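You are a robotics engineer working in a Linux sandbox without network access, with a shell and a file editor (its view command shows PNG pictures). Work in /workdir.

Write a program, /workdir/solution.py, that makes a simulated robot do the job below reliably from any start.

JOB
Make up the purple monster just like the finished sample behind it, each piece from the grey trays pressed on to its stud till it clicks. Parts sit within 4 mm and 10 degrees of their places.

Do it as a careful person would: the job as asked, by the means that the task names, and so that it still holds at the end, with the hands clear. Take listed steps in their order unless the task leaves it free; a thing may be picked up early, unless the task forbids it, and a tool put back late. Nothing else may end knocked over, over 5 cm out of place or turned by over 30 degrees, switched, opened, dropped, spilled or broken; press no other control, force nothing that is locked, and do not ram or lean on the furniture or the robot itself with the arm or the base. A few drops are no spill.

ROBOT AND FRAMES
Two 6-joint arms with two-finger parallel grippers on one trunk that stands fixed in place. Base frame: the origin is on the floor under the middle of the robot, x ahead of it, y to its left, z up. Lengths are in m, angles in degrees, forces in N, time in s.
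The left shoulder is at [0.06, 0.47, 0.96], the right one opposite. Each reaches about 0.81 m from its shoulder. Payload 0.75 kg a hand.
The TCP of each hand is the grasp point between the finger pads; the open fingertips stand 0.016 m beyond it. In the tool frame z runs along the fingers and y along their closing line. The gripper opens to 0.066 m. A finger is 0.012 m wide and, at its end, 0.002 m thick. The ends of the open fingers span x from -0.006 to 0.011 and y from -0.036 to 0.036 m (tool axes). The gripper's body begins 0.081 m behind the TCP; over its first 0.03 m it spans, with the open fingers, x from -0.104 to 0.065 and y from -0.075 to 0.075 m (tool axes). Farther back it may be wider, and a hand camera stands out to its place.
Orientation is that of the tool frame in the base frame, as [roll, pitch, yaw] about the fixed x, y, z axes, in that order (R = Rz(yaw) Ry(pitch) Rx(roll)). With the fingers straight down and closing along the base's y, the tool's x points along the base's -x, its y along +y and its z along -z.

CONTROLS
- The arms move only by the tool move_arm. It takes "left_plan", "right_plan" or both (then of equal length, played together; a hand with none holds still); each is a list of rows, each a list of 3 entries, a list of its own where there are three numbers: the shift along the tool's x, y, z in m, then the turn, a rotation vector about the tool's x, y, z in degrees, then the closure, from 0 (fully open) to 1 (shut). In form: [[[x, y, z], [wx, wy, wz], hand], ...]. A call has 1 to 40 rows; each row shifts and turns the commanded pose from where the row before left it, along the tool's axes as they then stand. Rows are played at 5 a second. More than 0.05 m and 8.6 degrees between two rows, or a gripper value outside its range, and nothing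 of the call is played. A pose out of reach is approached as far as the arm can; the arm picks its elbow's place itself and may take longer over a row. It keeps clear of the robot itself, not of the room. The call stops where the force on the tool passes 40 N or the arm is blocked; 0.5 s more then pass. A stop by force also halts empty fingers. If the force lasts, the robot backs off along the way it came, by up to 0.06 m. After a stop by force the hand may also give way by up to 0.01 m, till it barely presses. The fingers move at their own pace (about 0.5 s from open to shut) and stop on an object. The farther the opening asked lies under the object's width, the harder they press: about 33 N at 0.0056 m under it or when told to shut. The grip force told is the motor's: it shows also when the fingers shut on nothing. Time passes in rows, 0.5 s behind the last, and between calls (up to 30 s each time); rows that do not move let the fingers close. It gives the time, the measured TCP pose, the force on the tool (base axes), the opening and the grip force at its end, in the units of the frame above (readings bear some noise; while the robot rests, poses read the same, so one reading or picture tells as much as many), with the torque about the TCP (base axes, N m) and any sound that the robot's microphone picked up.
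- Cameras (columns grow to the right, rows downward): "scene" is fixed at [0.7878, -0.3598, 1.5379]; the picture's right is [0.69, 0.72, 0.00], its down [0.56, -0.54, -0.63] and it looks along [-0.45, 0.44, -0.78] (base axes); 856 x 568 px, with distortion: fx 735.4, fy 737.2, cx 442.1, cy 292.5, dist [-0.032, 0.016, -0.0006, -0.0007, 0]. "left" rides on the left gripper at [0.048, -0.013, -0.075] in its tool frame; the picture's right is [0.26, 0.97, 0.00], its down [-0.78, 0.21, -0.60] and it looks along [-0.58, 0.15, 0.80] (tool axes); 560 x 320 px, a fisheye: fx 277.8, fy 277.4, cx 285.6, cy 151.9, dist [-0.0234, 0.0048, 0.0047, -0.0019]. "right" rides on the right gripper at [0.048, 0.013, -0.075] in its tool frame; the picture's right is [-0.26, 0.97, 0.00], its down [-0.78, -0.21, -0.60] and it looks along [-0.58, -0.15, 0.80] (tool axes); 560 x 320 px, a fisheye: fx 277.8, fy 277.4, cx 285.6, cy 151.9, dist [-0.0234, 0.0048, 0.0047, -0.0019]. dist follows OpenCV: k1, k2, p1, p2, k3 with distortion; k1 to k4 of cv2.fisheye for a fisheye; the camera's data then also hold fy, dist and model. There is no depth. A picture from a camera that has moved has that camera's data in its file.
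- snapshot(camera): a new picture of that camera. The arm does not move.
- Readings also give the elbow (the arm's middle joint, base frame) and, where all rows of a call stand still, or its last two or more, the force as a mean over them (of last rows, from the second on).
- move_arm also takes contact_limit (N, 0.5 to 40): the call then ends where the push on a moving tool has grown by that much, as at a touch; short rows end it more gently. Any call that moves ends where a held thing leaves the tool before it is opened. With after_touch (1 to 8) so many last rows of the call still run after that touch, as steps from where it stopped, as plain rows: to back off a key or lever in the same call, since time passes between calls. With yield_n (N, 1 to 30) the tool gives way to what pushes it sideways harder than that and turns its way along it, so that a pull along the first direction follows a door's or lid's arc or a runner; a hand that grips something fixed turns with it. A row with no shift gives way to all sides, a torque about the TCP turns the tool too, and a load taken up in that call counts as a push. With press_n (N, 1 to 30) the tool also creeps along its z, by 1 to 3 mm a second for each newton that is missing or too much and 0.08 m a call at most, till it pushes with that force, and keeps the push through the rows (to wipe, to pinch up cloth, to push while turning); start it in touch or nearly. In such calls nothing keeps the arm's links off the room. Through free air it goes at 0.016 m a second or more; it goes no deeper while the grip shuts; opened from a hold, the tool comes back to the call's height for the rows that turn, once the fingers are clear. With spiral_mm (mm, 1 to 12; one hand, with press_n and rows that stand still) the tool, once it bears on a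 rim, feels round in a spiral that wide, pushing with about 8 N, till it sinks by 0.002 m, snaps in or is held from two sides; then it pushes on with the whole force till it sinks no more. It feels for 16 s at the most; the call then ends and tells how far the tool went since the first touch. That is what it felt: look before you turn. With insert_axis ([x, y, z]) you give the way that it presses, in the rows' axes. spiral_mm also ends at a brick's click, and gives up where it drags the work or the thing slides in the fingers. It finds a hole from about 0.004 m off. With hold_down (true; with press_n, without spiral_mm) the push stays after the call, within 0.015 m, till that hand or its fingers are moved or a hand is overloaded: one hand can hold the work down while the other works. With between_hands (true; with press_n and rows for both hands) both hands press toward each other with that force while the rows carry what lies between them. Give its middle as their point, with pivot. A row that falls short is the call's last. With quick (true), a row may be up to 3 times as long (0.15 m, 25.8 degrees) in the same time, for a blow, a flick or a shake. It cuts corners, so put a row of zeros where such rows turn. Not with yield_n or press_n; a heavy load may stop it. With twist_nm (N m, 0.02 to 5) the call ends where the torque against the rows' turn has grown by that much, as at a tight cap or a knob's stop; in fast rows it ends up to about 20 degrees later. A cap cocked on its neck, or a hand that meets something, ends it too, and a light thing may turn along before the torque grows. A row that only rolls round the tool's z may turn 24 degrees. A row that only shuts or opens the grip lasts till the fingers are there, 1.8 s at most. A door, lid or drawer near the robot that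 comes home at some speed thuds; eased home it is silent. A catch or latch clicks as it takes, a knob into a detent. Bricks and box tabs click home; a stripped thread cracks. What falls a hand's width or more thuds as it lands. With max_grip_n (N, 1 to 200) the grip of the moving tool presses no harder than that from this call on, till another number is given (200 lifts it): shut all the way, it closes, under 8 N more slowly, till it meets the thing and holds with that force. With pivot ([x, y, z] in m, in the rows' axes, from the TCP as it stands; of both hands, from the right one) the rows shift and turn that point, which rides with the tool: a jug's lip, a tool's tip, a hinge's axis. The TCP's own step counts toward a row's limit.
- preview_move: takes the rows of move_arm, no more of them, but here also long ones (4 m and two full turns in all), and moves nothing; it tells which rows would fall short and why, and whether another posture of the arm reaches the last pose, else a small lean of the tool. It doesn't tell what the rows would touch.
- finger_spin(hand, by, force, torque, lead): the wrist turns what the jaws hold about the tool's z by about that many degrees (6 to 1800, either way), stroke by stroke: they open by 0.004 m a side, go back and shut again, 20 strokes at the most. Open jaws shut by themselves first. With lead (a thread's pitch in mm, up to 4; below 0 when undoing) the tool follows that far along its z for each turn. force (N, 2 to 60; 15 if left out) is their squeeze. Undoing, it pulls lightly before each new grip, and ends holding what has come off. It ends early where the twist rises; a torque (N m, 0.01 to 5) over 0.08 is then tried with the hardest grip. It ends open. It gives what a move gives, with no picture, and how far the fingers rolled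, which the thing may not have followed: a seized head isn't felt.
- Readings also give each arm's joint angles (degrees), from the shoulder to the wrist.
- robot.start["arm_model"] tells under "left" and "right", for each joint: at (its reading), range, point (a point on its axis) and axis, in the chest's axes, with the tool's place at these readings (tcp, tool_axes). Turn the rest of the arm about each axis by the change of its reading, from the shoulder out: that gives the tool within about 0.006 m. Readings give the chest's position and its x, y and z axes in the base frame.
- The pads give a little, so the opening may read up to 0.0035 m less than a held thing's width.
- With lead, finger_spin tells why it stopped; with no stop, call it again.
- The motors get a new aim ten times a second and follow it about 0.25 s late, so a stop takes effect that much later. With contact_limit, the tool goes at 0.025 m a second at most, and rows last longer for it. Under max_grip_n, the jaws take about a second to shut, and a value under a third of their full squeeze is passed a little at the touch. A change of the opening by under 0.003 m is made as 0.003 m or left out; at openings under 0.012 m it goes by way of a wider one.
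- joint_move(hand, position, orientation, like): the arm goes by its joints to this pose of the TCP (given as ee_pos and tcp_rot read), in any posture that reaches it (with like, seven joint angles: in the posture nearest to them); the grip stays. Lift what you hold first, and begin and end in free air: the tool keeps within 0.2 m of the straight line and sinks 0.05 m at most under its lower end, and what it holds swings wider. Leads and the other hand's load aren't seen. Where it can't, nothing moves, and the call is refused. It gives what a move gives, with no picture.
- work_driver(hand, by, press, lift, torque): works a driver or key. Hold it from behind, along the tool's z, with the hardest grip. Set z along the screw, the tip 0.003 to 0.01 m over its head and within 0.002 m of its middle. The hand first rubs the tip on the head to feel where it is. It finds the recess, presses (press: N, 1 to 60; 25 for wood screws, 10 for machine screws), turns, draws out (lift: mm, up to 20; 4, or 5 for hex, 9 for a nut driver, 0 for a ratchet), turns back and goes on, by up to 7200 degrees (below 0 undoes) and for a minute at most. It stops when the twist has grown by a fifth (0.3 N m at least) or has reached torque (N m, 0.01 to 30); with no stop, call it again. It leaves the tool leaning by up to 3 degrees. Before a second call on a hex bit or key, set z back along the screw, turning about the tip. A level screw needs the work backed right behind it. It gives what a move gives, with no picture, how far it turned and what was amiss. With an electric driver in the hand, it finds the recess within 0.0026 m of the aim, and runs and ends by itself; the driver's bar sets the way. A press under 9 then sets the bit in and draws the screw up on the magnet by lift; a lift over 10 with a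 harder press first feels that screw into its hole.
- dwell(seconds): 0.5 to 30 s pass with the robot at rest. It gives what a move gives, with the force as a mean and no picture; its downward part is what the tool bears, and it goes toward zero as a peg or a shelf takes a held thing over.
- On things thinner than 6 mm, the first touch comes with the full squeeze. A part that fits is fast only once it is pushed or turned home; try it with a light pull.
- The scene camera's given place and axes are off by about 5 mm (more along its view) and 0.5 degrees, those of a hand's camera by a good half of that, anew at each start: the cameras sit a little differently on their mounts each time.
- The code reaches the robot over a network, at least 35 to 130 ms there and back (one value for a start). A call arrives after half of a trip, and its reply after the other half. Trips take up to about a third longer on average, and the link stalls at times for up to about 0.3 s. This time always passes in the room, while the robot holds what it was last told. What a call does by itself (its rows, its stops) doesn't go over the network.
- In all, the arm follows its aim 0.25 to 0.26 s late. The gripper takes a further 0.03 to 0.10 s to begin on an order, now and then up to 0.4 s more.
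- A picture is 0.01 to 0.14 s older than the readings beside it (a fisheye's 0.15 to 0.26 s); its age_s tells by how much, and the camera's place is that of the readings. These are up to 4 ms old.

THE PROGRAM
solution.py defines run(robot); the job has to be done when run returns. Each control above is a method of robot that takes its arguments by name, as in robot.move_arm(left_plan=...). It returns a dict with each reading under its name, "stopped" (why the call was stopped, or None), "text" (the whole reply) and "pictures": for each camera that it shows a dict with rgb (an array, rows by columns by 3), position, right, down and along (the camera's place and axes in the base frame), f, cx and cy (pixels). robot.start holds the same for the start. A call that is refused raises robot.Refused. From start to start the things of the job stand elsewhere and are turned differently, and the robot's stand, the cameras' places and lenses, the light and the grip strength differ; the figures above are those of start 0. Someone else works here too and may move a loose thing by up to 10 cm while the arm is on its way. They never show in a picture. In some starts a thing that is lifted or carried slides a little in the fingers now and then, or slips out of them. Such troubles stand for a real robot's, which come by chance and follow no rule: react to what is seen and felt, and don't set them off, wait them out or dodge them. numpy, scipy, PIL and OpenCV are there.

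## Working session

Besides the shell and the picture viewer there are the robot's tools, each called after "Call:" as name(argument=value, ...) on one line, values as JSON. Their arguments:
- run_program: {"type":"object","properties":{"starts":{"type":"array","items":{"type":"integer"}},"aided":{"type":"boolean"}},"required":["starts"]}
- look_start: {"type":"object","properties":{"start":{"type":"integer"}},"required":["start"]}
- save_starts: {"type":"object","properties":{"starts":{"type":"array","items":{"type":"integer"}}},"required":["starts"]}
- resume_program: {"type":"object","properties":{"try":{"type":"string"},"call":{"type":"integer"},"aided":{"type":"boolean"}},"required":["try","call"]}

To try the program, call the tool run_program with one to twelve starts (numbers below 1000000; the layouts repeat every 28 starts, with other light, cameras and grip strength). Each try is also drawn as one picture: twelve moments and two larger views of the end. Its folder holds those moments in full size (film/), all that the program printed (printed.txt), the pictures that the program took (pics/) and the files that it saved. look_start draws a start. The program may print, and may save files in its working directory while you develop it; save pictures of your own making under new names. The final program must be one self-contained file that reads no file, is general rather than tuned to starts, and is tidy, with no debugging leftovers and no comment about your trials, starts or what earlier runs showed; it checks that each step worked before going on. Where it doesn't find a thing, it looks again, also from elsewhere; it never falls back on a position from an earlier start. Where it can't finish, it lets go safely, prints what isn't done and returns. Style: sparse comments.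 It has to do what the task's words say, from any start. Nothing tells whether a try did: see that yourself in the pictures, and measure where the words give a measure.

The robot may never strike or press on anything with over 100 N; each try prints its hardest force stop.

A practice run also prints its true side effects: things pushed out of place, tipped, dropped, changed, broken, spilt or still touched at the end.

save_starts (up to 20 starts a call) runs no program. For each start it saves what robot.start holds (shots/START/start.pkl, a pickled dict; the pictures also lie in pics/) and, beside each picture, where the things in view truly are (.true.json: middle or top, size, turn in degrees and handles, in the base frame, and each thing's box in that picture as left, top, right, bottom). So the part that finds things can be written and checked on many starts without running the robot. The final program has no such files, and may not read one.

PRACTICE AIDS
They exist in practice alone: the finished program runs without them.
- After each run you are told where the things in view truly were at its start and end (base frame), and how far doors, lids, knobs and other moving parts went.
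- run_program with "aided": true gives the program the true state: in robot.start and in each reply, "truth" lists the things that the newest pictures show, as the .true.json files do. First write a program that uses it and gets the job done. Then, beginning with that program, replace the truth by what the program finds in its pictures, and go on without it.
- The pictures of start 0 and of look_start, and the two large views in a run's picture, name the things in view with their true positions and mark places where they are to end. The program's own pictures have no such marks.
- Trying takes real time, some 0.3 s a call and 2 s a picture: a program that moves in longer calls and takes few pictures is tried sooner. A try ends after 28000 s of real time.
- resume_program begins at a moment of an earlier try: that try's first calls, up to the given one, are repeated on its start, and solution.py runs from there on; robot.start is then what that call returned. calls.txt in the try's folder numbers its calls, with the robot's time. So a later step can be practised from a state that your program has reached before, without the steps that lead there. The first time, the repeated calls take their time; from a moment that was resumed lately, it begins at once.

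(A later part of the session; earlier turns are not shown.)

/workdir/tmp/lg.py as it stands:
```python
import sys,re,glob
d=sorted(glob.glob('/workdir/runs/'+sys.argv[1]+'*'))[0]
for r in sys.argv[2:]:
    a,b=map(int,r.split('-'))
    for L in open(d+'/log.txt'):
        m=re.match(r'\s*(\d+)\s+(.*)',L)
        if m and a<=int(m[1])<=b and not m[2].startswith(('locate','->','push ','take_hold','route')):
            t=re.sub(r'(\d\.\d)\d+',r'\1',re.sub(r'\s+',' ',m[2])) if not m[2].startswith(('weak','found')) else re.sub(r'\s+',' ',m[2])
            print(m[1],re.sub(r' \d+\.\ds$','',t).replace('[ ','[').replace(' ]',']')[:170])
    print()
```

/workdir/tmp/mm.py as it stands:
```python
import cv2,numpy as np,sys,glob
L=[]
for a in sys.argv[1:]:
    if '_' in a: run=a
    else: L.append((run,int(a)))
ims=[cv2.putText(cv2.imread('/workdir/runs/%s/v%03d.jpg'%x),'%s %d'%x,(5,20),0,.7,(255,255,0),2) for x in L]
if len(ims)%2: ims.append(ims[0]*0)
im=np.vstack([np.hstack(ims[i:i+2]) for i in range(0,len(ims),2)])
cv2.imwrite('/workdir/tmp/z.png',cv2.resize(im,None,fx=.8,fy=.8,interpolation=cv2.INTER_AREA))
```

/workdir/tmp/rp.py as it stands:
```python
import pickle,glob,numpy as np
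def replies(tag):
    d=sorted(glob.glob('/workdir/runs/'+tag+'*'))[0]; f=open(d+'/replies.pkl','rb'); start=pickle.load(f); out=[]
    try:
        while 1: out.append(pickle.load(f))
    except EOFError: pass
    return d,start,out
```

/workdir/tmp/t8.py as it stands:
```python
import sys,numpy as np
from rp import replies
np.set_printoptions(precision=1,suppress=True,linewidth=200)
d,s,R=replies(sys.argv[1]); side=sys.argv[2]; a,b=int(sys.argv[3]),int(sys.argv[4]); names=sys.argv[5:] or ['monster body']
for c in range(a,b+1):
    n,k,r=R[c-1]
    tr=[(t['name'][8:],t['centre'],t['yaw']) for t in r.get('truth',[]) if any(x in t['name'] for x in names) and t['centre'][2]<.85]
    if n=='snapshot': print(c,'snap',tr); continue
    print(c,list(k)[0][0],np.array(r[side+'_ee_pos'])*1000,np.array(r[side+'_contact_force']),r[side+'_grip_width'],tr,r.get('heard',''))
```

```bash
cd /workdir/tmp; python sm.py 028 | grep -E "==|first ear|nose|first small" | cut -c1-250; grep -hE "DROP|FELL (.*ear|.*nose|.*small)" ../runs/028*/log.txt | cut -c1-100
```

```text
== 028_start31
261 first ear False: study Lpick71 HEARD thud(282) !!the held thing left the tool(284)
289 first ear True: FIND first ear study !!no hand can take the first ear(295)
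298 first ear True: !!no hand can take the first ear(300)
302 first ear True: !!no hand can take the first ear(304)
402 first ear False: drag Lpick106 !!the fingers missed the first ear(423)
426 first ear True: study Lpick111 !!the fingers missed the first ear(442)
445 first ear True: study Lpick116 !!the fingers missed the first ear(460)
463 first ear True: study !!no hand can take the first ear(473)
480 first ear False: !!no hand can take the first ear(480)
482 first ear True: !!no hand can take the first ear(484)
486 first ear True: !!no hand can take the first ear(488)
490 first ear True: !!no hand can take the first ear(492)
560 nose False: Lpick148 !!the held thing left the tool(575)
580 nose True: FIND nose study LOST154[first small eye, second small eye] Lpick157 |3.9 1.3 1.1 0.3S 
641 big eye False: Lpick170 LOST174[first small eye] |3.1 1.2 1.1 0.1S 
666 first small eye False: FIND first small eye Lpick178 !!the held thing left the tool(681)
686 first small eye True: FIND first small eye study Rpick186 down
715 first small eye True: study Lpick196 down
744 first small eye True: study Lpick207 |3.4 2.2 2.1 1.2S 
== 028_start35
24 yellow-handed arm False: drag LOST13[first small eye, second small eye] Lpick14 |6.4 3.1 3.2 3.1 3.0 2.7 2.3 1.1S 
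82 first ear False: study Rpick25 down !!the held thing left the tool(101)
106 first ear True: FIND first ear study Lpick31 !!the fingers missed the first ear(122)
125 first ear True: study Lpick36 !!the fingers missed the first ear(141)
144 first ear True: study Lpick41 !!the fingers missed the first ear(160)
501 first ear False: study drag Rpick129 !!the fingers missed the first ear(530)
533 first ear True: study Rpick134 !!the fingers missed the first ear(548)
551 first ear True: study Rpick139 !!the fingers missed the first ear(566)
569 first ear True: study Rpick144 !!the fingers missed the first ear(584)
595 first ear False: study Rpick151 !!the fingers missed the first ear(608)
611 first ear True: study Rpick156 !!the fingers missed the first ear(627)
630 first ear True: study Lpick161 !!the fingers missed the first ear(648)
651 first ear True: study Rpick166 !!the fingers missed the first ear(667)
744 nose False: Rpick190 down !!the held thing left the tool(758)
763 nose True: FIND nose study Rpick199 down
793 nose True: study Lpick210 |2.7 1.6 1.2 0.3S 
879 first small eye False: Lpick229 !!the held thing left the tool(895)
900 first small eye True: FIND first small eye study Lpick235 |4.7 1.0 -0.3S 
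== 028_start40
88 first ear False: study Rpick27 down !!the held thing left the tool(106)
111 first ear True: FIND first ear study Rpick33 down
136 first ear True: study Lpick41 LOST42[second small eye] down
164 first ear True: study Lpick50 |5.5 2.1 1.6 1.4 1.2 0.7 -0.1S 
626 nose False: Rpick156 down !!the held thing left the tool(641)
646 nose True: FIND nose study Lpick165 |5.4 0.9 -0.2S 
740 first small eye False: Lpick187 !!the held thing left the tool(755)
760 first small eye True: FIND first small eye study LOST193[first small eye] !!the first small eye was lost from sight(769)
771 first small eye True: FIND first small eye LOST194[first small eye] LOST195[first small eye] study LOST198[first small eye, second small eye] !!the first small eye was lost from sight(781)
783 first small eye True: FIND first small eye study LOST202[first small eye] !!the first small eye was lost from sight(792)
794 second small eye False: FIND second small eye Lpick213 LOST215[first small eye] |8.3 2.8S 
856 first small eye False: study Lpick229 !!the fingers missed the first small eye(875)
878 first small eye True: study Lpick237 down LOST241[first small eye]
911 first small eye True: FIND first small eye study Lpick246 |2.7 1.7 0.8S 
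== 028_start46
300 first ear False: study Rpick76 down !!the held thing left the tool(318)
323 first ear True: FIND first ear study Lpick82 |3.4 2.2 1.7 1.4 1.2 0.3S 
523 nose False: Lpick129 !!the held thing left the tool(536)
541 nose True: FIND nose study Lpick136 |6.4 1.9 0.9S 
631 first small eye False: Lpick156 !!the held thing left the tool(644)
649 first small eye True: FIND first small eye study Lpick164 !!the fingers missed the first small eye(670)
673 first small eye True: study Lpick171 !!the fingers missed the first small eye(694)
697 first small eye True: study !!no hand can take the first small eye(711)
742 first small eye False: Lpick188 down !!there is no place for the first small eye(752)
755 first small eye True: down !!there is no place for the first small eye(755)
757 first small eye True: down !!there is no place for the first small eye(757)
759 first small eye True: down !!there is no place for the first small eye(759)
761 inspect: down !!there is no place for the first small eye(761)
763 first small eye False: down !!there is no place for the first small eye(763)
765 first small eye True: down !!there is no place for the first small eye(765)
767 first small eye True: down !!there is no place for the first small eye(767)
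769 first small eye True: down !!there is no place for the first small eye(769)
771 inspect: down !!there is no place for the first small eye(771) down !!there is no place for the first small eye(775) down !!there is no place for the first small eye(777)
 281   DROP first ear <376 276 928 h73 t4>
 284   FELL monster ear [0.358, 0.106, 0.771] 164.0 90
 284   FELL monster ear [0.461, 0.269, 0.762] -53.0 90
 572   DROP nose <360 76 860 h-53 t20>
 575   FELL monster nose [0.356, 0.081, 0.758] -84.0 0
 678   DROP first small eye <306 52 848 h-20 t0>
 681   FELL monster small eye [0.293, 0.036, 0.762] 82.0 125
 681   FELL monster small eye [0.257, -0.091, 0.765] -93.0 0
  98   DROP first ear <467 -67 799 h111 t21>
 101   FELL monster ear [0.528, 0.044, 0.766] -90.0 90
 101   FELL monster ear [0.46, -0.069, 0.766] 26.0 90
 755   DROP nose <511 -54 816 h43 t11>
 758   FELL monster nose [0.506, -0.052, 0.762] -88.0 0
 892   DROP first small eye <454 43 837 h-47 t1>
 895   FELL monster small eye [0.449, 0.047, 0.765] -92.0 0
 895   FELL monster small eye [0.438, -0.066, 0.765] -98.0 0
 103   DROP first ear <503 -21 817 h21 t24>
 106   FELL monster ear [0.537, 0.043, 0.766] -95.0 90
 106   FELL monster ear [0.509, -0.04, 0.766] -158.0 90
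 638   DROP nose <448 -0 808 h51 t10>
 641   FELL monster nose [0.447, -0.002, 0.762] -85.0 0
 752   DROP first small eye <466 125 853 h-40 t22>
 755   FELL monster small eye [0.458, 0.05, 0.765] -96.0 0
 755   FELL monster small eye [0.471, 0.068, 0.762] -7.0 125
 315   DROP first ear <359 -16 806 h0 t3>
 318   FELL monster ear [0.355, 0.1, 0.771] 166.0 90
 318   FELL monster ear [0.357, 0.003, 0.766] -51.0 90
 533   DROP nose <391 -42 838 h-57 t20>
 536   FELL monster nose [0.392, -0.046, 0.762] -94.0 0
 641   DROP first small eye <370 103 856 h-37 t9>
 644   FELL monster small eye [0.311, 0.017, 0.765] -95.0 0
 644   FELL monster small eye [0.373, 0.069, 0.759] 55.0 126
```

```bash
cd /workdir/tmp; python lg.py 028_start35 106-125 | cut -c1-150; python t8.py 028_start35 left 116 123 "monster ear" | cut -c1-200; python lg.py 028_start35 533-549 | cut -c1-150; python t8.py 028_start35 right 543 548 "monster ear" | cut -c1-200;  python mm.py 028_start35 29 30 31 32
```

```text
106 advance first ear True
106 find first ear
108 found: first ear 1.00 [1.]
108 found: second small eye 1.00 [1. 1.]
108 look 28 right <429 -61 912 h-0 t0> tool 0.5 0.0 body 0.3 0.1
108 study first ear
110 look 29 right <448 -88 828 h45 t20> tool 1.2 0.1 body 0.2 0.0
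110 compare [-0.5 0.8 0.] 469 by 37
112 look 30 right <480 -76 836 h150 t10> tool 0.2 0.1 body 0.1 0.0
112 compare [-0.5 0.8 0.] 406 by 65
112 found: first ear 0.98 [0.98 0.74]
112 studied [464.6 -69.7 766.5] [-0.4 0.9 -0.1]
112 present first ear
112 station [first ear]
112 BELIEF first ear [464.6 -69.7 766.5] [-0.4 0.9 -0.1]
112 pick left first ear [5.1 0.5 0.5 0]
115 look 31 left <452 -64 838 h-35 t31> tool 0.7 0.1 body 0.2 -0.0
117 look 32 left <458 -68 801 h-35 t30> tool 0.3 0.1 body 0.3 -0.0
120 arrive [-0.7 -0.5 0.0] 2
122 TROUBLE the fingers missed the first ear
122 recover
125 advance first ear True

116 l [454.7 -64.4 797.6] [-4.9  6.7  2. ] 0.0384 [('ear', [0.528, 0.044, 0.766], -90.0), ('ear', [0.46, -0.069, 0.766], 26.0)] 
117 snap [('ear', [0.528, 0.044, 0.766], -90.0), ('ear', [0.46, -0.069, 0.766], 26.0)]
118 l [458.4 -67.8 783.8] [-5.1  8.5  0.8] 0.0384 [('ear', [0.528, 0.044, 0.766], -90.0), ('ear', [0.46, -0.069, 0.766], 26.0)] 
119 l [459.8 -66.2 773.1] [-4.1  6.7  0.7] 0.0384 [('ear', [0.528, 0.044, 0.766], -90.0), ('ear', [0.46, -0.069, 0.766], 26.0)] 
120 l [459.4 -66.6 771.7] [-5.7  8.7  1.7] 0.0384 [('ear', [0.528, 0.044, 0.766], -90.0), ('ear', [0.46, -0.069, 0.766], 26.0)] 
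121 l [459.5 -66.3 771.8] [-5.1  9.6  1.6] 0.0276 [('ear', [0.528, 0.044, 0.766], -90.0), ('ear', [0.46, -0.068, 0.766], 26.0)] 
122 l [459.4 -66.2 771.7] [ 2.  -3.4 -0.9] 0.0387 [('ear', [0.528, 0.044, 0.766], -90.0), ('ear', [0.46, -0.068, 0.766], 26.0)] 
123 l [459.4 -66.2 771.6] [ 1.8 -2.8 -0.2] 0.0387 [('ear', [0.528, 0.044, 0.766], -90.0), ('ear', [0.46, -0.068, 0.766], 26.0)] 
533 advance first ear True
535 look 131 right <444 -66 879 h-0 t0> tool 0.1 0.1 body 0.1 -0.0
535 study first ear
537 look 132 right <447 -88 825 h45 t20> tool 0.1 0.1 body 0.1 -0.0
537 compare [-0.5 0.8 0.] 483 by 41
539 look 133 right <481 -75 837 h150 t9> tool 0.1 0.0 body 0.1 -0.1
539 compare [-0.5 0.8 0.] 423 by 68
539 found: first ear 0.97 [0.98 0.77]
539 studied [465.4 -68.6 765.7] [-0.4 0.8 -0.1]
539 present first ear
539 station [first ear]
539 BELIEF first ear [465.4 -68.6 765.7] [-0.4 0.8 -0.1]
539 pick right first ear [2.0 0 1.0 0]
541 look 134 right <463 -68 831 h175 t0> tool 0.2 0.1 body 0.1 0.0
543 look 135 right <464 -68 798 h174 t0> tool 0.3 0.0 body 0.1 0.1
546 arrive [-0.3 0.0 -0.1] 2
548 TROUBLE the fingers missed the first ear
548 recover

543 snap [('ear', [0.429, 0.111, 0.771], 150.0), ('ear', [0.461, -0.067, 0.766], 25.0)]
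544 r [457.1 -67.3 783. ] [-5.7 -5.4  1.4] 0.0456 [('ear', [0.429, 0.111, 0.771], 150.0), ('ear', [0.461, -0.067, 0.766], 25.0)] 
545 r [456.9 -67.5 774.6] [-1.5 -2.2  1.4] 0.0456 [('ear', [0.429, 0.111, 0.771], 150.0), ('ear', [0.461, -0.067, 0.766], 25.0)] 
546 r [457.8 -66.3 775.1] [-5.3 -6.   1.1] 0.0456 [('ear', [0.429, 0.111, 0.771], 150.0), ('ear', [0.461, -0.067, 0.766], 25.0)] 
547 r [458.  -66.2 775. ] [0.9 0.9 4.1] 0.0295 [('ear', [0.429, 0.111, 0.771], 150.0), ('ear', [0.462, -0.066, 0.766], 25.0)] 
548 r [458.1 -66.1 774.7] [2.1 1.5 1.5] 0.0456 [('ear', [0.429, 0.111, 0.771], 150.0), ('ear', [0.462, -0.066, 0.766], 25.0)] 
```

View /workdir/tmp/z.png

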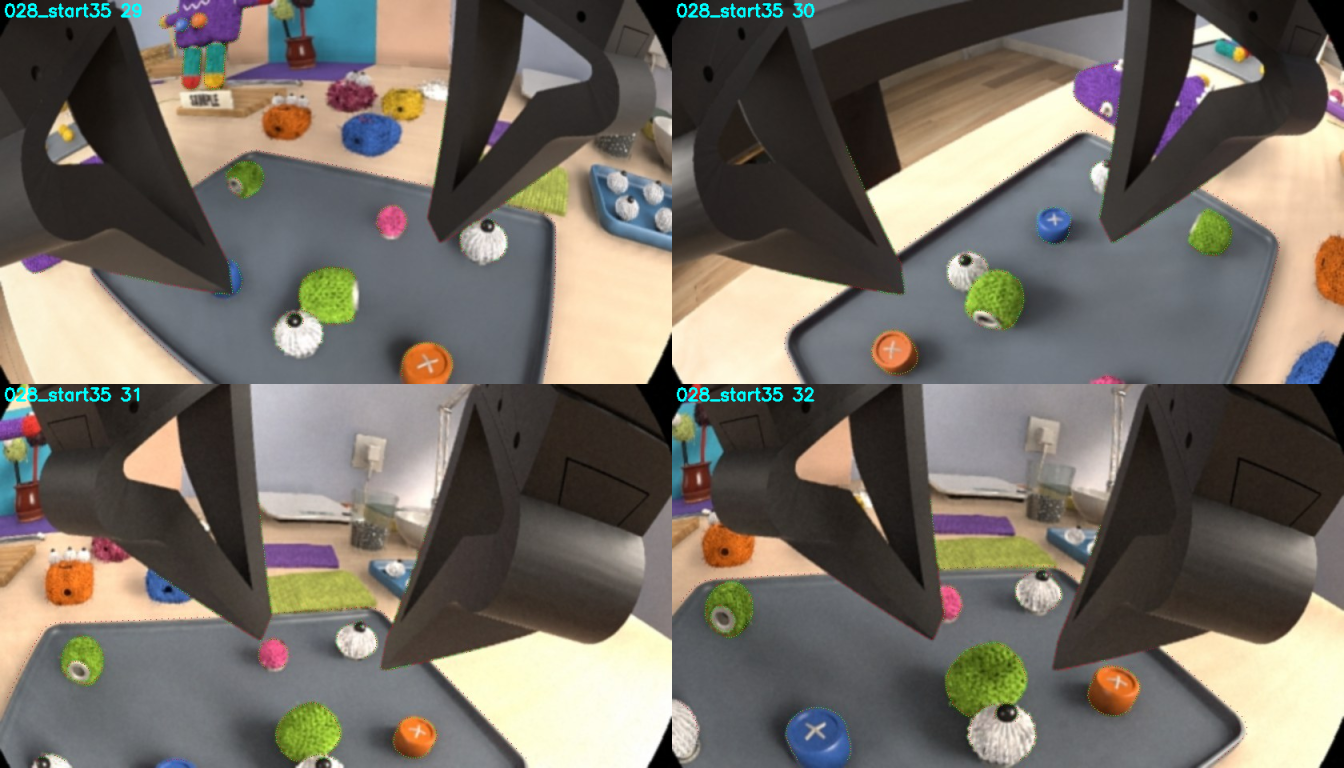

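```bash
cd /workdir && ls && wc -l src/*.py dev/*.py && cat src/h_plan.py
```

```text
build.py
dev
old
pics
runs
shots
solution.py
src
start0
tmp
   282 src/a_geometry.py
   140 src/b_vision.py
   110 src/c_belief.py
   247 src/d_arm.py
   219 src/e_things.py
   235 src/f_sight.py
   157 src/g_world.py
   359 src/h_plan.py
   371 src/i_job.py
    89 dev/base.py
    11 dev/cal0.py
    18 dev/dbg.py
    27 dev/drop.py
    19 dev/e1.py
    32 dev/e2.py
    38 dev/e3.py
     8 dev/e4.py
    22 dev/e5.py
    32 dev/e6.py
    20 dev/e7.py
    24 dev/e8.py
    37 dev/e9.py
    73 dev/exp.py
   128 dev/log.py
    77 dev/vis.py
  2775 total


# ---------------------------------------------------------------- planning

NO_WAY = np.inf, None
TILTS = np.array([0, 10, 20, -15, 30, 37, -30, 45, 52, -45]) * DEG
TIP_CORNER = FINGERTIP[1]
PIN_OPENING = 0.025
FACE_PINS = np.array([stud for _, _, stud, axis in DESIGN.values() if axis[2]]) * MM
first_item = itemgetter(0)


def backed(T, distance):
    """The pose drawn back between straight up and along the fingers."""
    return shifted(T, distance * unit(EZ - T[:3, 2]))


def before_stud(T, axis):
    return backed(shifted(T, 0.02 * axis), 0.05 - 0.025 * abs(axis[2]))


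def pins_behind(stud):
    """The pins of the face that lie well behind a stud of the body's side, near its axis."""
    _, aside, along = apply(inverse(stud), FACE_PINS).T
    return FACE_PINS[(np.abs(aside) < 0.03) & (along < -0.045)]


def over(value, limit, scale):
    return (max(value - limit, 0) / scale) ** 2


def strain(q):
    _, _, elbow, forearm, pitch, roll = np.degrees(q)
    return over(45, elbow, 18) + over(abs(forearm), 0, 90) + over(25, pitch, 15) + (roll / 170) ** 4


def slant(T):
    return over(np.arccos(np.clip(-T[2, 2], -1, 1)), 0, 25 * DEG) * (2 if T[2, 0] > 0 else 1)


def crowding(gap, wanted=8 * MM):
    return over(wanted, gap, 3 * MM) if gap > -2 * MM else np.inf


def cheapest(costs, points, count):
    """The indices of the cheapest points that do not lie close together."""
    costs, chosen = np.array(costs), []
    while len(chosen) < count and np.isfinite(costs).any():
        chosen.append(costs.argmin())
        costs[norm(points - points[chosen[-1]]) < 0.022] = np.inf
    return chosen


class Room:
    """What one arm has to keep clear of, with its fingers open so far and its load."""

    def __init__(self, arm, width, *balls, load=None):
        self.arm, self.balls, self.load = arm, np.concatenate(balls), load
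        fingers = [(solid, offset, 0 if solid.colours else 4 * MM) for solid, offset in hand_parts(width)]
        self.parts = fingers + [(solid, np.zeros(3), 5 * MM) for solid in HOUSING]

    def clearance(self, q):
        T, links = self.arm.posture(q)
        balls = moved(inverse(T), self.balls)
        gaps = [gap_between(links, self.balls[self.balls[:, 2] + self.balls[:, 3] > links[:, 2].min() - 0.09])]
        for solid, offset, margin in self.parts:
            gaps.append((solid.outside(balls[:, :3] - offset) - balls[:, 3]).min(initial=1.0) - margin)
            gaps.append(apply(T, solid.points + offset)[:, 2].min() - TABLE_Z + 6 * MM - 3 * margin)
        if self.load is not None:
            gaps.append(gap_between(self.load, balls))
        return min(gaps)

    def cost(self, poses, wanted=8 * MM):
        worst = 0
        for T in poses:
            q = self.arm.solve(T)
            if q is None:
                return np.inf
            worst = max(worst, strain(q) + crowding(self.clearance(q), wanted))
        return worst

    def choose(self, options, bound=np.inf, wanted=8 * MM):
        """The cheapest of options (cost so far, poses that the hand passes, what to return)."""
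        best = bound, None
        for cost, poses, label in sorted(options, key=first_item):
            if cost + 0.03 >= best[0]:
                break
            cost += self.cost(poses, wanted)
            if cost < best[0]:
                best = cost, label
        return NO_WAY if best[1] is None else best


class Planner(World):
    """Chooses views, grasps, places and ways."""

    def way_to(self, arm, goal, width):
        """Readings along a free way to a pose."""
        load = moved(arm.load.T, arm.load.balls) if arm.load else None
        room = Room(arm, width, self.obstacles(), arm.other.balls(arm.other.q, arm.other.width), load=load)
        start, end = arm.world, arm.reach(goal)
        wanted = min(0.015, room.clearance(arm.q), room.clearance(end)) - 1 * MM
        best = min(wanted, 0) - 3 * MM, None
        for pull, height in product((0, 0.05, 0.12, 0.2), (0, 0.09, 0.13, 0.19, 0.28)):
            vias = [shifted(T, EZ * max(TABLE_Z + height - T[2, 3], 0) - pull * level(heading(T[:3, 3] - arm.shoulder)))
                    for T in (start, goal)]
            stops = [arm.q] + [arm.solve(T, 5 * DEG) for T in vias] + [end]
            if any(q is None for q in stops):
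                continue
            path = []
            for a, b in zip(stops, stops[1:]):
                count = int(np.max(np.abs(b - a) / DEG / [2.5, 3, 4, 6, 6, 7]) + 0.9)
                path += list(np.linspace(a, b, count + 1)[1:]) + [b]
            gap = 1.0
            for q in path:
                gap = min(gap, room.clearance(q))
                if gap <= best[0]:
                    break
            else:
                best = gap, path
            if best[0] >= wanted:
                break
        if best[1] is None:
            raise Trouble(f'no free way for the {arm.side} arm')
        return best[1]

    def viewpoint(self, arm, point, distance, askew, incline):
        lens = arm.camera.T[:3, 3]
        line = unit(np.array([-0.25 if arm.load else -0.35, -6 * lens[1], 0.93]))
        options = []
        for tilt, spin in product(range(0, 61, 10), range(-150, 151, 15)):
            R = lean(heading(point - arm.shoulder) + spin * DEG, tilt * DEG)
            T = pose(R, point - R @ (lens + distance * line))
            options.append((((tilt - incline) / 30) ** 2 + ((spin - askew) / 25) ** 2, [T], T))
        return Room(arm, FULL_WIDTH, self.obstacles()).choose(options, wanted=0.025)[1]

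    def grasps(self, arm, piece, T, *ignored, makeshift=False):
        """For each way in which the piece at T can sit in the hand: cost, direction and tilt of the best grasp."""
        room = Room(arm, piece.width + 12 * MM, self.obstacles(piece, *ignored))
        if abs(T[2, 2]) < 0.97:
            groups = heading(T[:3, 2]) + np.array([[0], [np.pi]])
        else:
            groups = [heading(T[:3, 3] - arm.shoulder) + wrap(np.arange(18) * 20 * DEG)]
        found = []
        for tilt, directions, knack in product(TILTS, groups, piece.makeshifts() if makeshift else [(0, 0)]):
            poses = [piece.grasp(T, direction, tilt, *knack) for direction in directions]
            cost, direction = room.choose([(slant(G) + 0.1 * abs(d - directions[0]), (G, backed(G, 0.06)), d)
                                           for d, G in zip(directions, poses)])
            if direction is not None:
                found.append((cost + abs(knack[0]), direction, tilt, *knack))
        return sorted(found)

    def placing(self, arm, piece, held, rest=None, bound=np.inf):
        """The best pose of the hand to bring a held piece on to its stud, or to rest at a pose."""
        if rest is None:
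            target, balls = self.body.world @ piece.stud, [moved(self.body.world, self.body.core)]
            balls += [self.obstacles(self.body, piece)] + [moved(p.world, p.balls) for p in self.pieces if p.fixed]
            if abs(held[1, 2]) > 0.2 or (not piece.on_top and (arm is self.right or held[0, 2] > 0)):
                return NO_WAY
        else:
            target, balls = rest, [self.obstacles(piece)]
        axis, options = target[:3, 2], []
        first = aligned(lean(heading(target[:3, 3] - arm.shoulder), 0), held[:3, 2], axis)
        if abs(axis[2]) < 0.9:
            first = turn(axis * swing(axis, first[:, 2], -EZ)) @ first
        for spin in wrap(np.arange(24) * 15 * DEG):
            R = turn(axis * spin) @ first
            T = pose(R, target[:3, 3] - R @ held[:3, 3])
            if R[2, 2] < -0.5 and abs(R[2, 1]) < 0.3:
                options.append((slant(T) + 0.1 * abs(spin), (T, before_stud(T, axis * (rest is None))), T))
        cost, T = Room(arm, piece.width + 8 * MM, *balls).choose(options, bound)
        if T is not None and rest is None and not piece.on_top and slant(T) > 0.1:
            cost += 2 * slant(T) + over(self.holding(piece, self.body.world, (T, before_stud(T, axis)))[0], 4, 2)
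        return (cost, T) if cost < bound else NO_WAY

    def carry(self, arm, piece, T, grasps, rest=None, bound=np.inf):
        """The cheapest of these grasps for taking the piece from T to its stud, or to rest."""
        best = bound, None
        for cost, *grasp in grasps:
            if cost < best[0]:
                cost += self.placing(arm, piece, inverse(piece.grasp(T, *grasp)) @ T, rest, best[0] - cost)[0]
                best = min(best, (cost, grasp), key=first_item)
        return NO_WAY if best[1] is None else best

    def free_spots(self, arm, piece):
        """A few free places for a piece that both this arm and the left one reach, with their costs."""
        X = corners(range(150, 700, 15), range(-450, 750, 15), [1000 * TRAY_Z])
        X = X[self.field.outside(X) < -0.03]
        X[:, 2] = self.ground(X)
        balls = self.obstacles(piece)
        gaps = (cdist(X + 0.01 * EZ, balls[:, :3]) - balls[:, 3]).min(1) - piece.anchor[2]
        costs = np.array([over(0.035, gap, 0.012) + 1.5 * (x[2] < TRAY_Z) + 2 * norm(x - piece.middle)
                          + sum(over(norm((x - a.shoulder)[:2]), 0.53, 0.06) for a in (arm, self.left))
                          for x, gap in zip(X, gaps)])
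        costs += 30 * sum(norm(X - used) < 0.025 for used in piece.stopovers)
        return [(costs[k] / 3, X[k]) for k in cheapest(np.where(gaps > 0.012, costs, np.inf), X, 4)]

    def rests(self, arm, piece):
        """Poses to set a piece down in, with their costs: as it goes on, else turned half way there, else anyhow."""
        lying = [(0 if not piece.on_top else 12, R) for R in piece.tilted(90, 8)]
        postures = [(0, np.eye(3))] + lying if piece.on_top else lying
        if piece is arm.load:
            postures += [(60, R @ DOWN @ piece.T[:3, :3]) for R in headings(4)]
        return sorted(((cost + more, piece.resting(R, X)) for cost, X in self.free_spots(arm, piece)
                       for more, R in postures), key=first_item)

    def stopover(self, arm, piece, bring, bound=np.inf):
        """The best rest from which the left hand goes on; bring(rest, bound) gives a cost and a way to get there."""
        best = bound, None
        for cost, rest in self.rests(arm, piece):
            more, way = bring(rest, best[0] - cost)
            if way is not None:
                grasps = self.grasps(self.left, piece, rest)
                fetch = grasps[0][0] if grasps else 40 + min(self.grasps(self.left, piece, rest, self.body) + [(40,)])[0]
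                cost += more + min(self.carry(self.left, piece, rest, grasps)[0], fetch + 15 * (1 + (arm is self.left)))
                best = min(best, (cost, way), key=first_item)
        return NO_WAY if best[1] is None else best

    def route(self, piece, makeshift=False):
        """Which hand takes the piece and how, and whether it can put it straight on."""
        T = piece.world
        grasps = {arm: self.grasps(arm, piece, T, makeshift=makeshift) for arm in self.arms}
        routes = [(*self.carry(arm, piece, T, grasps[arm]), arm, True) for arm in self.arms]
        for arm in self.arms:
            bound = min(route[0] for route in routes) - 2.5
            if bound > 0 and grasps[arm]:
                cost, grasp = self.stopover(arm, piece, partial(self.carry, arm, piece, T, grasps[arm]), bound)
                routes.append((cost + 2.5, grasp, arm, False))
        _, grasp, arm, direct = min(routes, key=first_item)
        if grasp is not None:
            return arm, grasp, direct
        if makeshift:
            raise Trouble(f'no hand can take the {piece.name}')
        self.unfence(piece, 0.07)
        return self.route(piece, True)

    def holding(self, piece, W, left_poses, bound=np.inf):
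        """How the right hand best holds the body at W by a pin while the left pushes a piece on: cost and pose."""
        arm, options = self.right, []
        balls = [self.left.balls(q, piece.width + 8 * MM) for q in map(self.left.solve, left_poses) if q is not None]
        for pin in pins_behind(piece.stud):
            X, aside = apply(W, pin + 2.6 * MM * EZ), apply(inverse(piece.stud), pin)[1]
            overhang = over(self.field.outside(X), 0, 0.008)
            for tilt, spin in product((30, 38, 45, 52, 58), (0, -20, 20)):
                R = lean(heading(X - arm.shoulder) + spin * DEG, tilt * DEG)
                T = pose(R, X - R @ TIP_CORNER)
                if overhang < 5 and norm(apply(T, -0.2 * EZ) - arm.shoulder) < 0.6:
                    cost = overhang + (aside / 0.03) ** 2 + over(tilt, 30, 20) + (spin / 50) ** 2
                    options.append((cost, (T, backed(T, 0.04)), T))
        balls = np.concatenate(balls + [self.obstacles(self.body), self.outline(W, self.body.core)])
        balls = balls[(balls[:, :3] - W[:3, 3]) @ unit(W[:3, 3] - arm.shoulder) < 0.1]
        return Room(arm, PIN_OPENING, balls).choose(options, bound)

    def outline(self, W, balls):
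        """These spheres of the body and those of the pieces on it, were it to lie at W."""
        return moved(W, np.concatenate([balls] + [moved(p.stud, p.balls) for p in self.pieces if p.fixed]))

    def hindrance(self, piece):
        """A function that tells how much the body at a pose would be in the way of picking a piece up."""
        def cost(W):
            balls = self.outline(W, self.body.balls)
            return min([more + crowding(Room(arm, piece.width + 12 * MM, balls).clearance(q)) - least
                        for more, arm, q in ways] + [20 if ways else 0])

        arms = [] if not piece.known else [self.left] if piece.stopovers else self.arms
        ways = [(more, arm, arm.solve(piece.grasp(piece.world, *grasp))) for arm in arms
                for more, *grasp in self.grasps(arm, piece, piece.world, self.body)[:4]]
        least = min(map(first_item, ways), default=0)
        return cost

    def station_cost(self, pieces, hindrances, W, bound=np.inf):
        """How well two hands can fetch these pieces and put them on with the body at W."""
        room = Room(self.left, pieces[0].width + 8 * MM, self.obstacles(self.body), self.outline(W, self.body.core))
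        worst, fetching = 0, max(hindrance(W) for hindrance in hindrances)
        bound -= fetching
        for piece in pieces:
            S = W @ piece.stud
            T = piece.grasp(S, heading(S[:3, 2]), 0)
            poses = T, before_stud(T, S[:3, 2])
            cost = room.cost(poses)
            worst = max(worst, cost + (self.holding(piece, W, poses, bound - cost)[0] if max(cost, worst) < bound else 0))
        return worst + fetching

    def station(self, pieces):
        """Where the body should lie for these pieces of one side; None if it lies well enough."""
        def rough_cost(W):
            side = abs(wrap(heading(W[:3, :3] @ axis) - 90 * DEG))
            stretch = norm((apply(W, holds) - self.right.shoulder)[:, :2]).max()
            return (crowding(gap_between(moved(W, balls), standing), 0.01) + over(side, 15 * DEG, 30 * DEG)
                    + over(self.field.outside(W[:3, 3]), -0.055, 0.01)
                    + over(stretch, 0.65, 0.06) + over(stretch, 0.745, 0.01))

        now, axis, standing = self.body.world, pieces[0].stud[:3, 2], self.obstacles(self.body)
        holds = [min(pins_behind(piece.stud), key=axis.dot) for piece in pieces]
        coming = [moved(p.stud @ pose(p=gap * EZ), p.balls) for p in pieces for gap in (0, 0.012)]
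        balls = self.outline(pose(), np.concatenate([self.body.balls] + coming))
        places = corners(range(200, 650, 10), range(-200, 600, 10), [1000 * TABLE_Z])
        places = places[(self.field.outside(places) < -0.03) & np.all([t.beyond(places) > 0.06 for t in self.trays], 0)]
        options = []
        for facing in range(30, 151, 15):
            poses = [pose(turn(EZ * (facing * DEG - heading(axis))), X) for X in places]
            costs = [rough_cost(W) + 3 * norm(W[:3, 3] - now[:3, 3]) for W in poses]
            options += [(costs[k], poses[k]) for k in cheapest(costs, places, 5)]
        work = partial(self.station_cost, pieces, [self.hindrance(piece) for piece in pieces])
        best = rough_cost(now) - 2.5 + (work(now) if rough_cost(now) < 32 else np.inf), None
        for cost, W in sorted(options, key=first_item):
            if cost + 1 < best[0] and np.any(np.greater(apart(W, now), (8 * MM, 6 * DEG))):
                farther = shifted(W, 5 * MM * level(heading(W[:3, 3] - self.right.shoulder)))
                best = min(best, (cost + work(farther, best[0] - cost), W), key=first_item)
        if best[0] < np.inf:
            return best[1]
        if len(pieces) == 1:
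            raise Trouble('there is no room to work on the body')
        return self.station(pieces[:1])

    def track(self, goal):
        """Poses of the body along the freest way to a goal: it slides to a place, turns there and slides on."""
        def line(a, b):
            return list(np.linspace(a, b, int(np.max(np.abs(b - a) / [0.01, 0.01, 5 * DEG])) + 2)[1:])

        def cost(path):
            gaps = [gap_between(moved(W, balls), standing) for W in path]
            return sum(0.03 + 0.1 * over(6 * MM, gap, 2.5 * MM) + over(-2 * MM, gap, 1 * MM) for gap in gaps)

        now, standing, balls = self.body.world, self.obstacles(self.body), self.outline(pose(), self.body.balls)
        first = heading(now[:3, 0])
        spin = wrap(heading(goal[:3, 0]) - first)
        X = goal[:3, 3] + corners(range(-60, 61, 10), range(-100, 101, 10), [20])
        X = X[self.field.outside(X) < -0.035]
        roomy = X[np.argsort(norm(X - goal[:3, 3]) / 8 - (cdist(X, standing[:, :3]) - standing[:, 3]).min(1))[:3]]
        paths = []
        for last in (first + spin, first + spin - np.sign(spin) * 2 * np.pi):
            a, b = np.r_[now[:2, 3], first], np.r_[goal[:2, 3], last]
            for via in [now[:2, 3], goal[:2, 3], *roomy[:, :2]]:
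                c, d = np.r_[via, first], np.r_[via, last]
                paths += [line(a, c) + line(c, d) + line(d, b), line(a, c) + line(c, b)]
        return min(([pose(turn(EZ * yaw), [x, y, TABLE_Z]) for x, y, yaw in path] for path in paths), key=cost)

    def handle(self, path):
        """How the left hand best takes the body by its middle pin, in the body's frame, and how far it gets."""
        arm, now = self.left, self.body.world
        room, best = Room(arm, PIN_OPENING, self.obstacles(self.body)), (np.inf, None, 0)
        pin = min(FACE_PINS, key=norm)
        on_body = Room(arm, PIN_OPENING, self.obstacles(self.body), self.outline(now, np.zeros((0, 4))))
        for tilt, direction in product((0, 12, 24), np.arange(18) * 20):
            held = pinch(pin + EZ * 5 * MM, pin[2] + 1.5 * MM, direction * DEG, tilt * DEG)
            cost, done = on_body.cost([now @ held, backed(now @ held, 0.035)]), 0
            q = arm.solve(now @ held)
            for k in [*range(0, len(path) - 1, 3), len(path) - 1] if cost + tilt / 12 < best[0] else []:
                more, before, q = room.cost([path[k] @ held]), q, arm.solve(path[k] @ held)
                if more > 12 or np.abs(q - before).max() > 1:
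                    break
                cost, done = max(cost, more), k + 1
            cost += tilt / 12 + (8 + 20 * (1 - done / len(path))) * (done < len(path))
            if done and cost < best[0]:
                best = cost, held, done
        if best[1] is None:
            raise Trouble('the body cannot be taken hold of')
        return best[1:]
```

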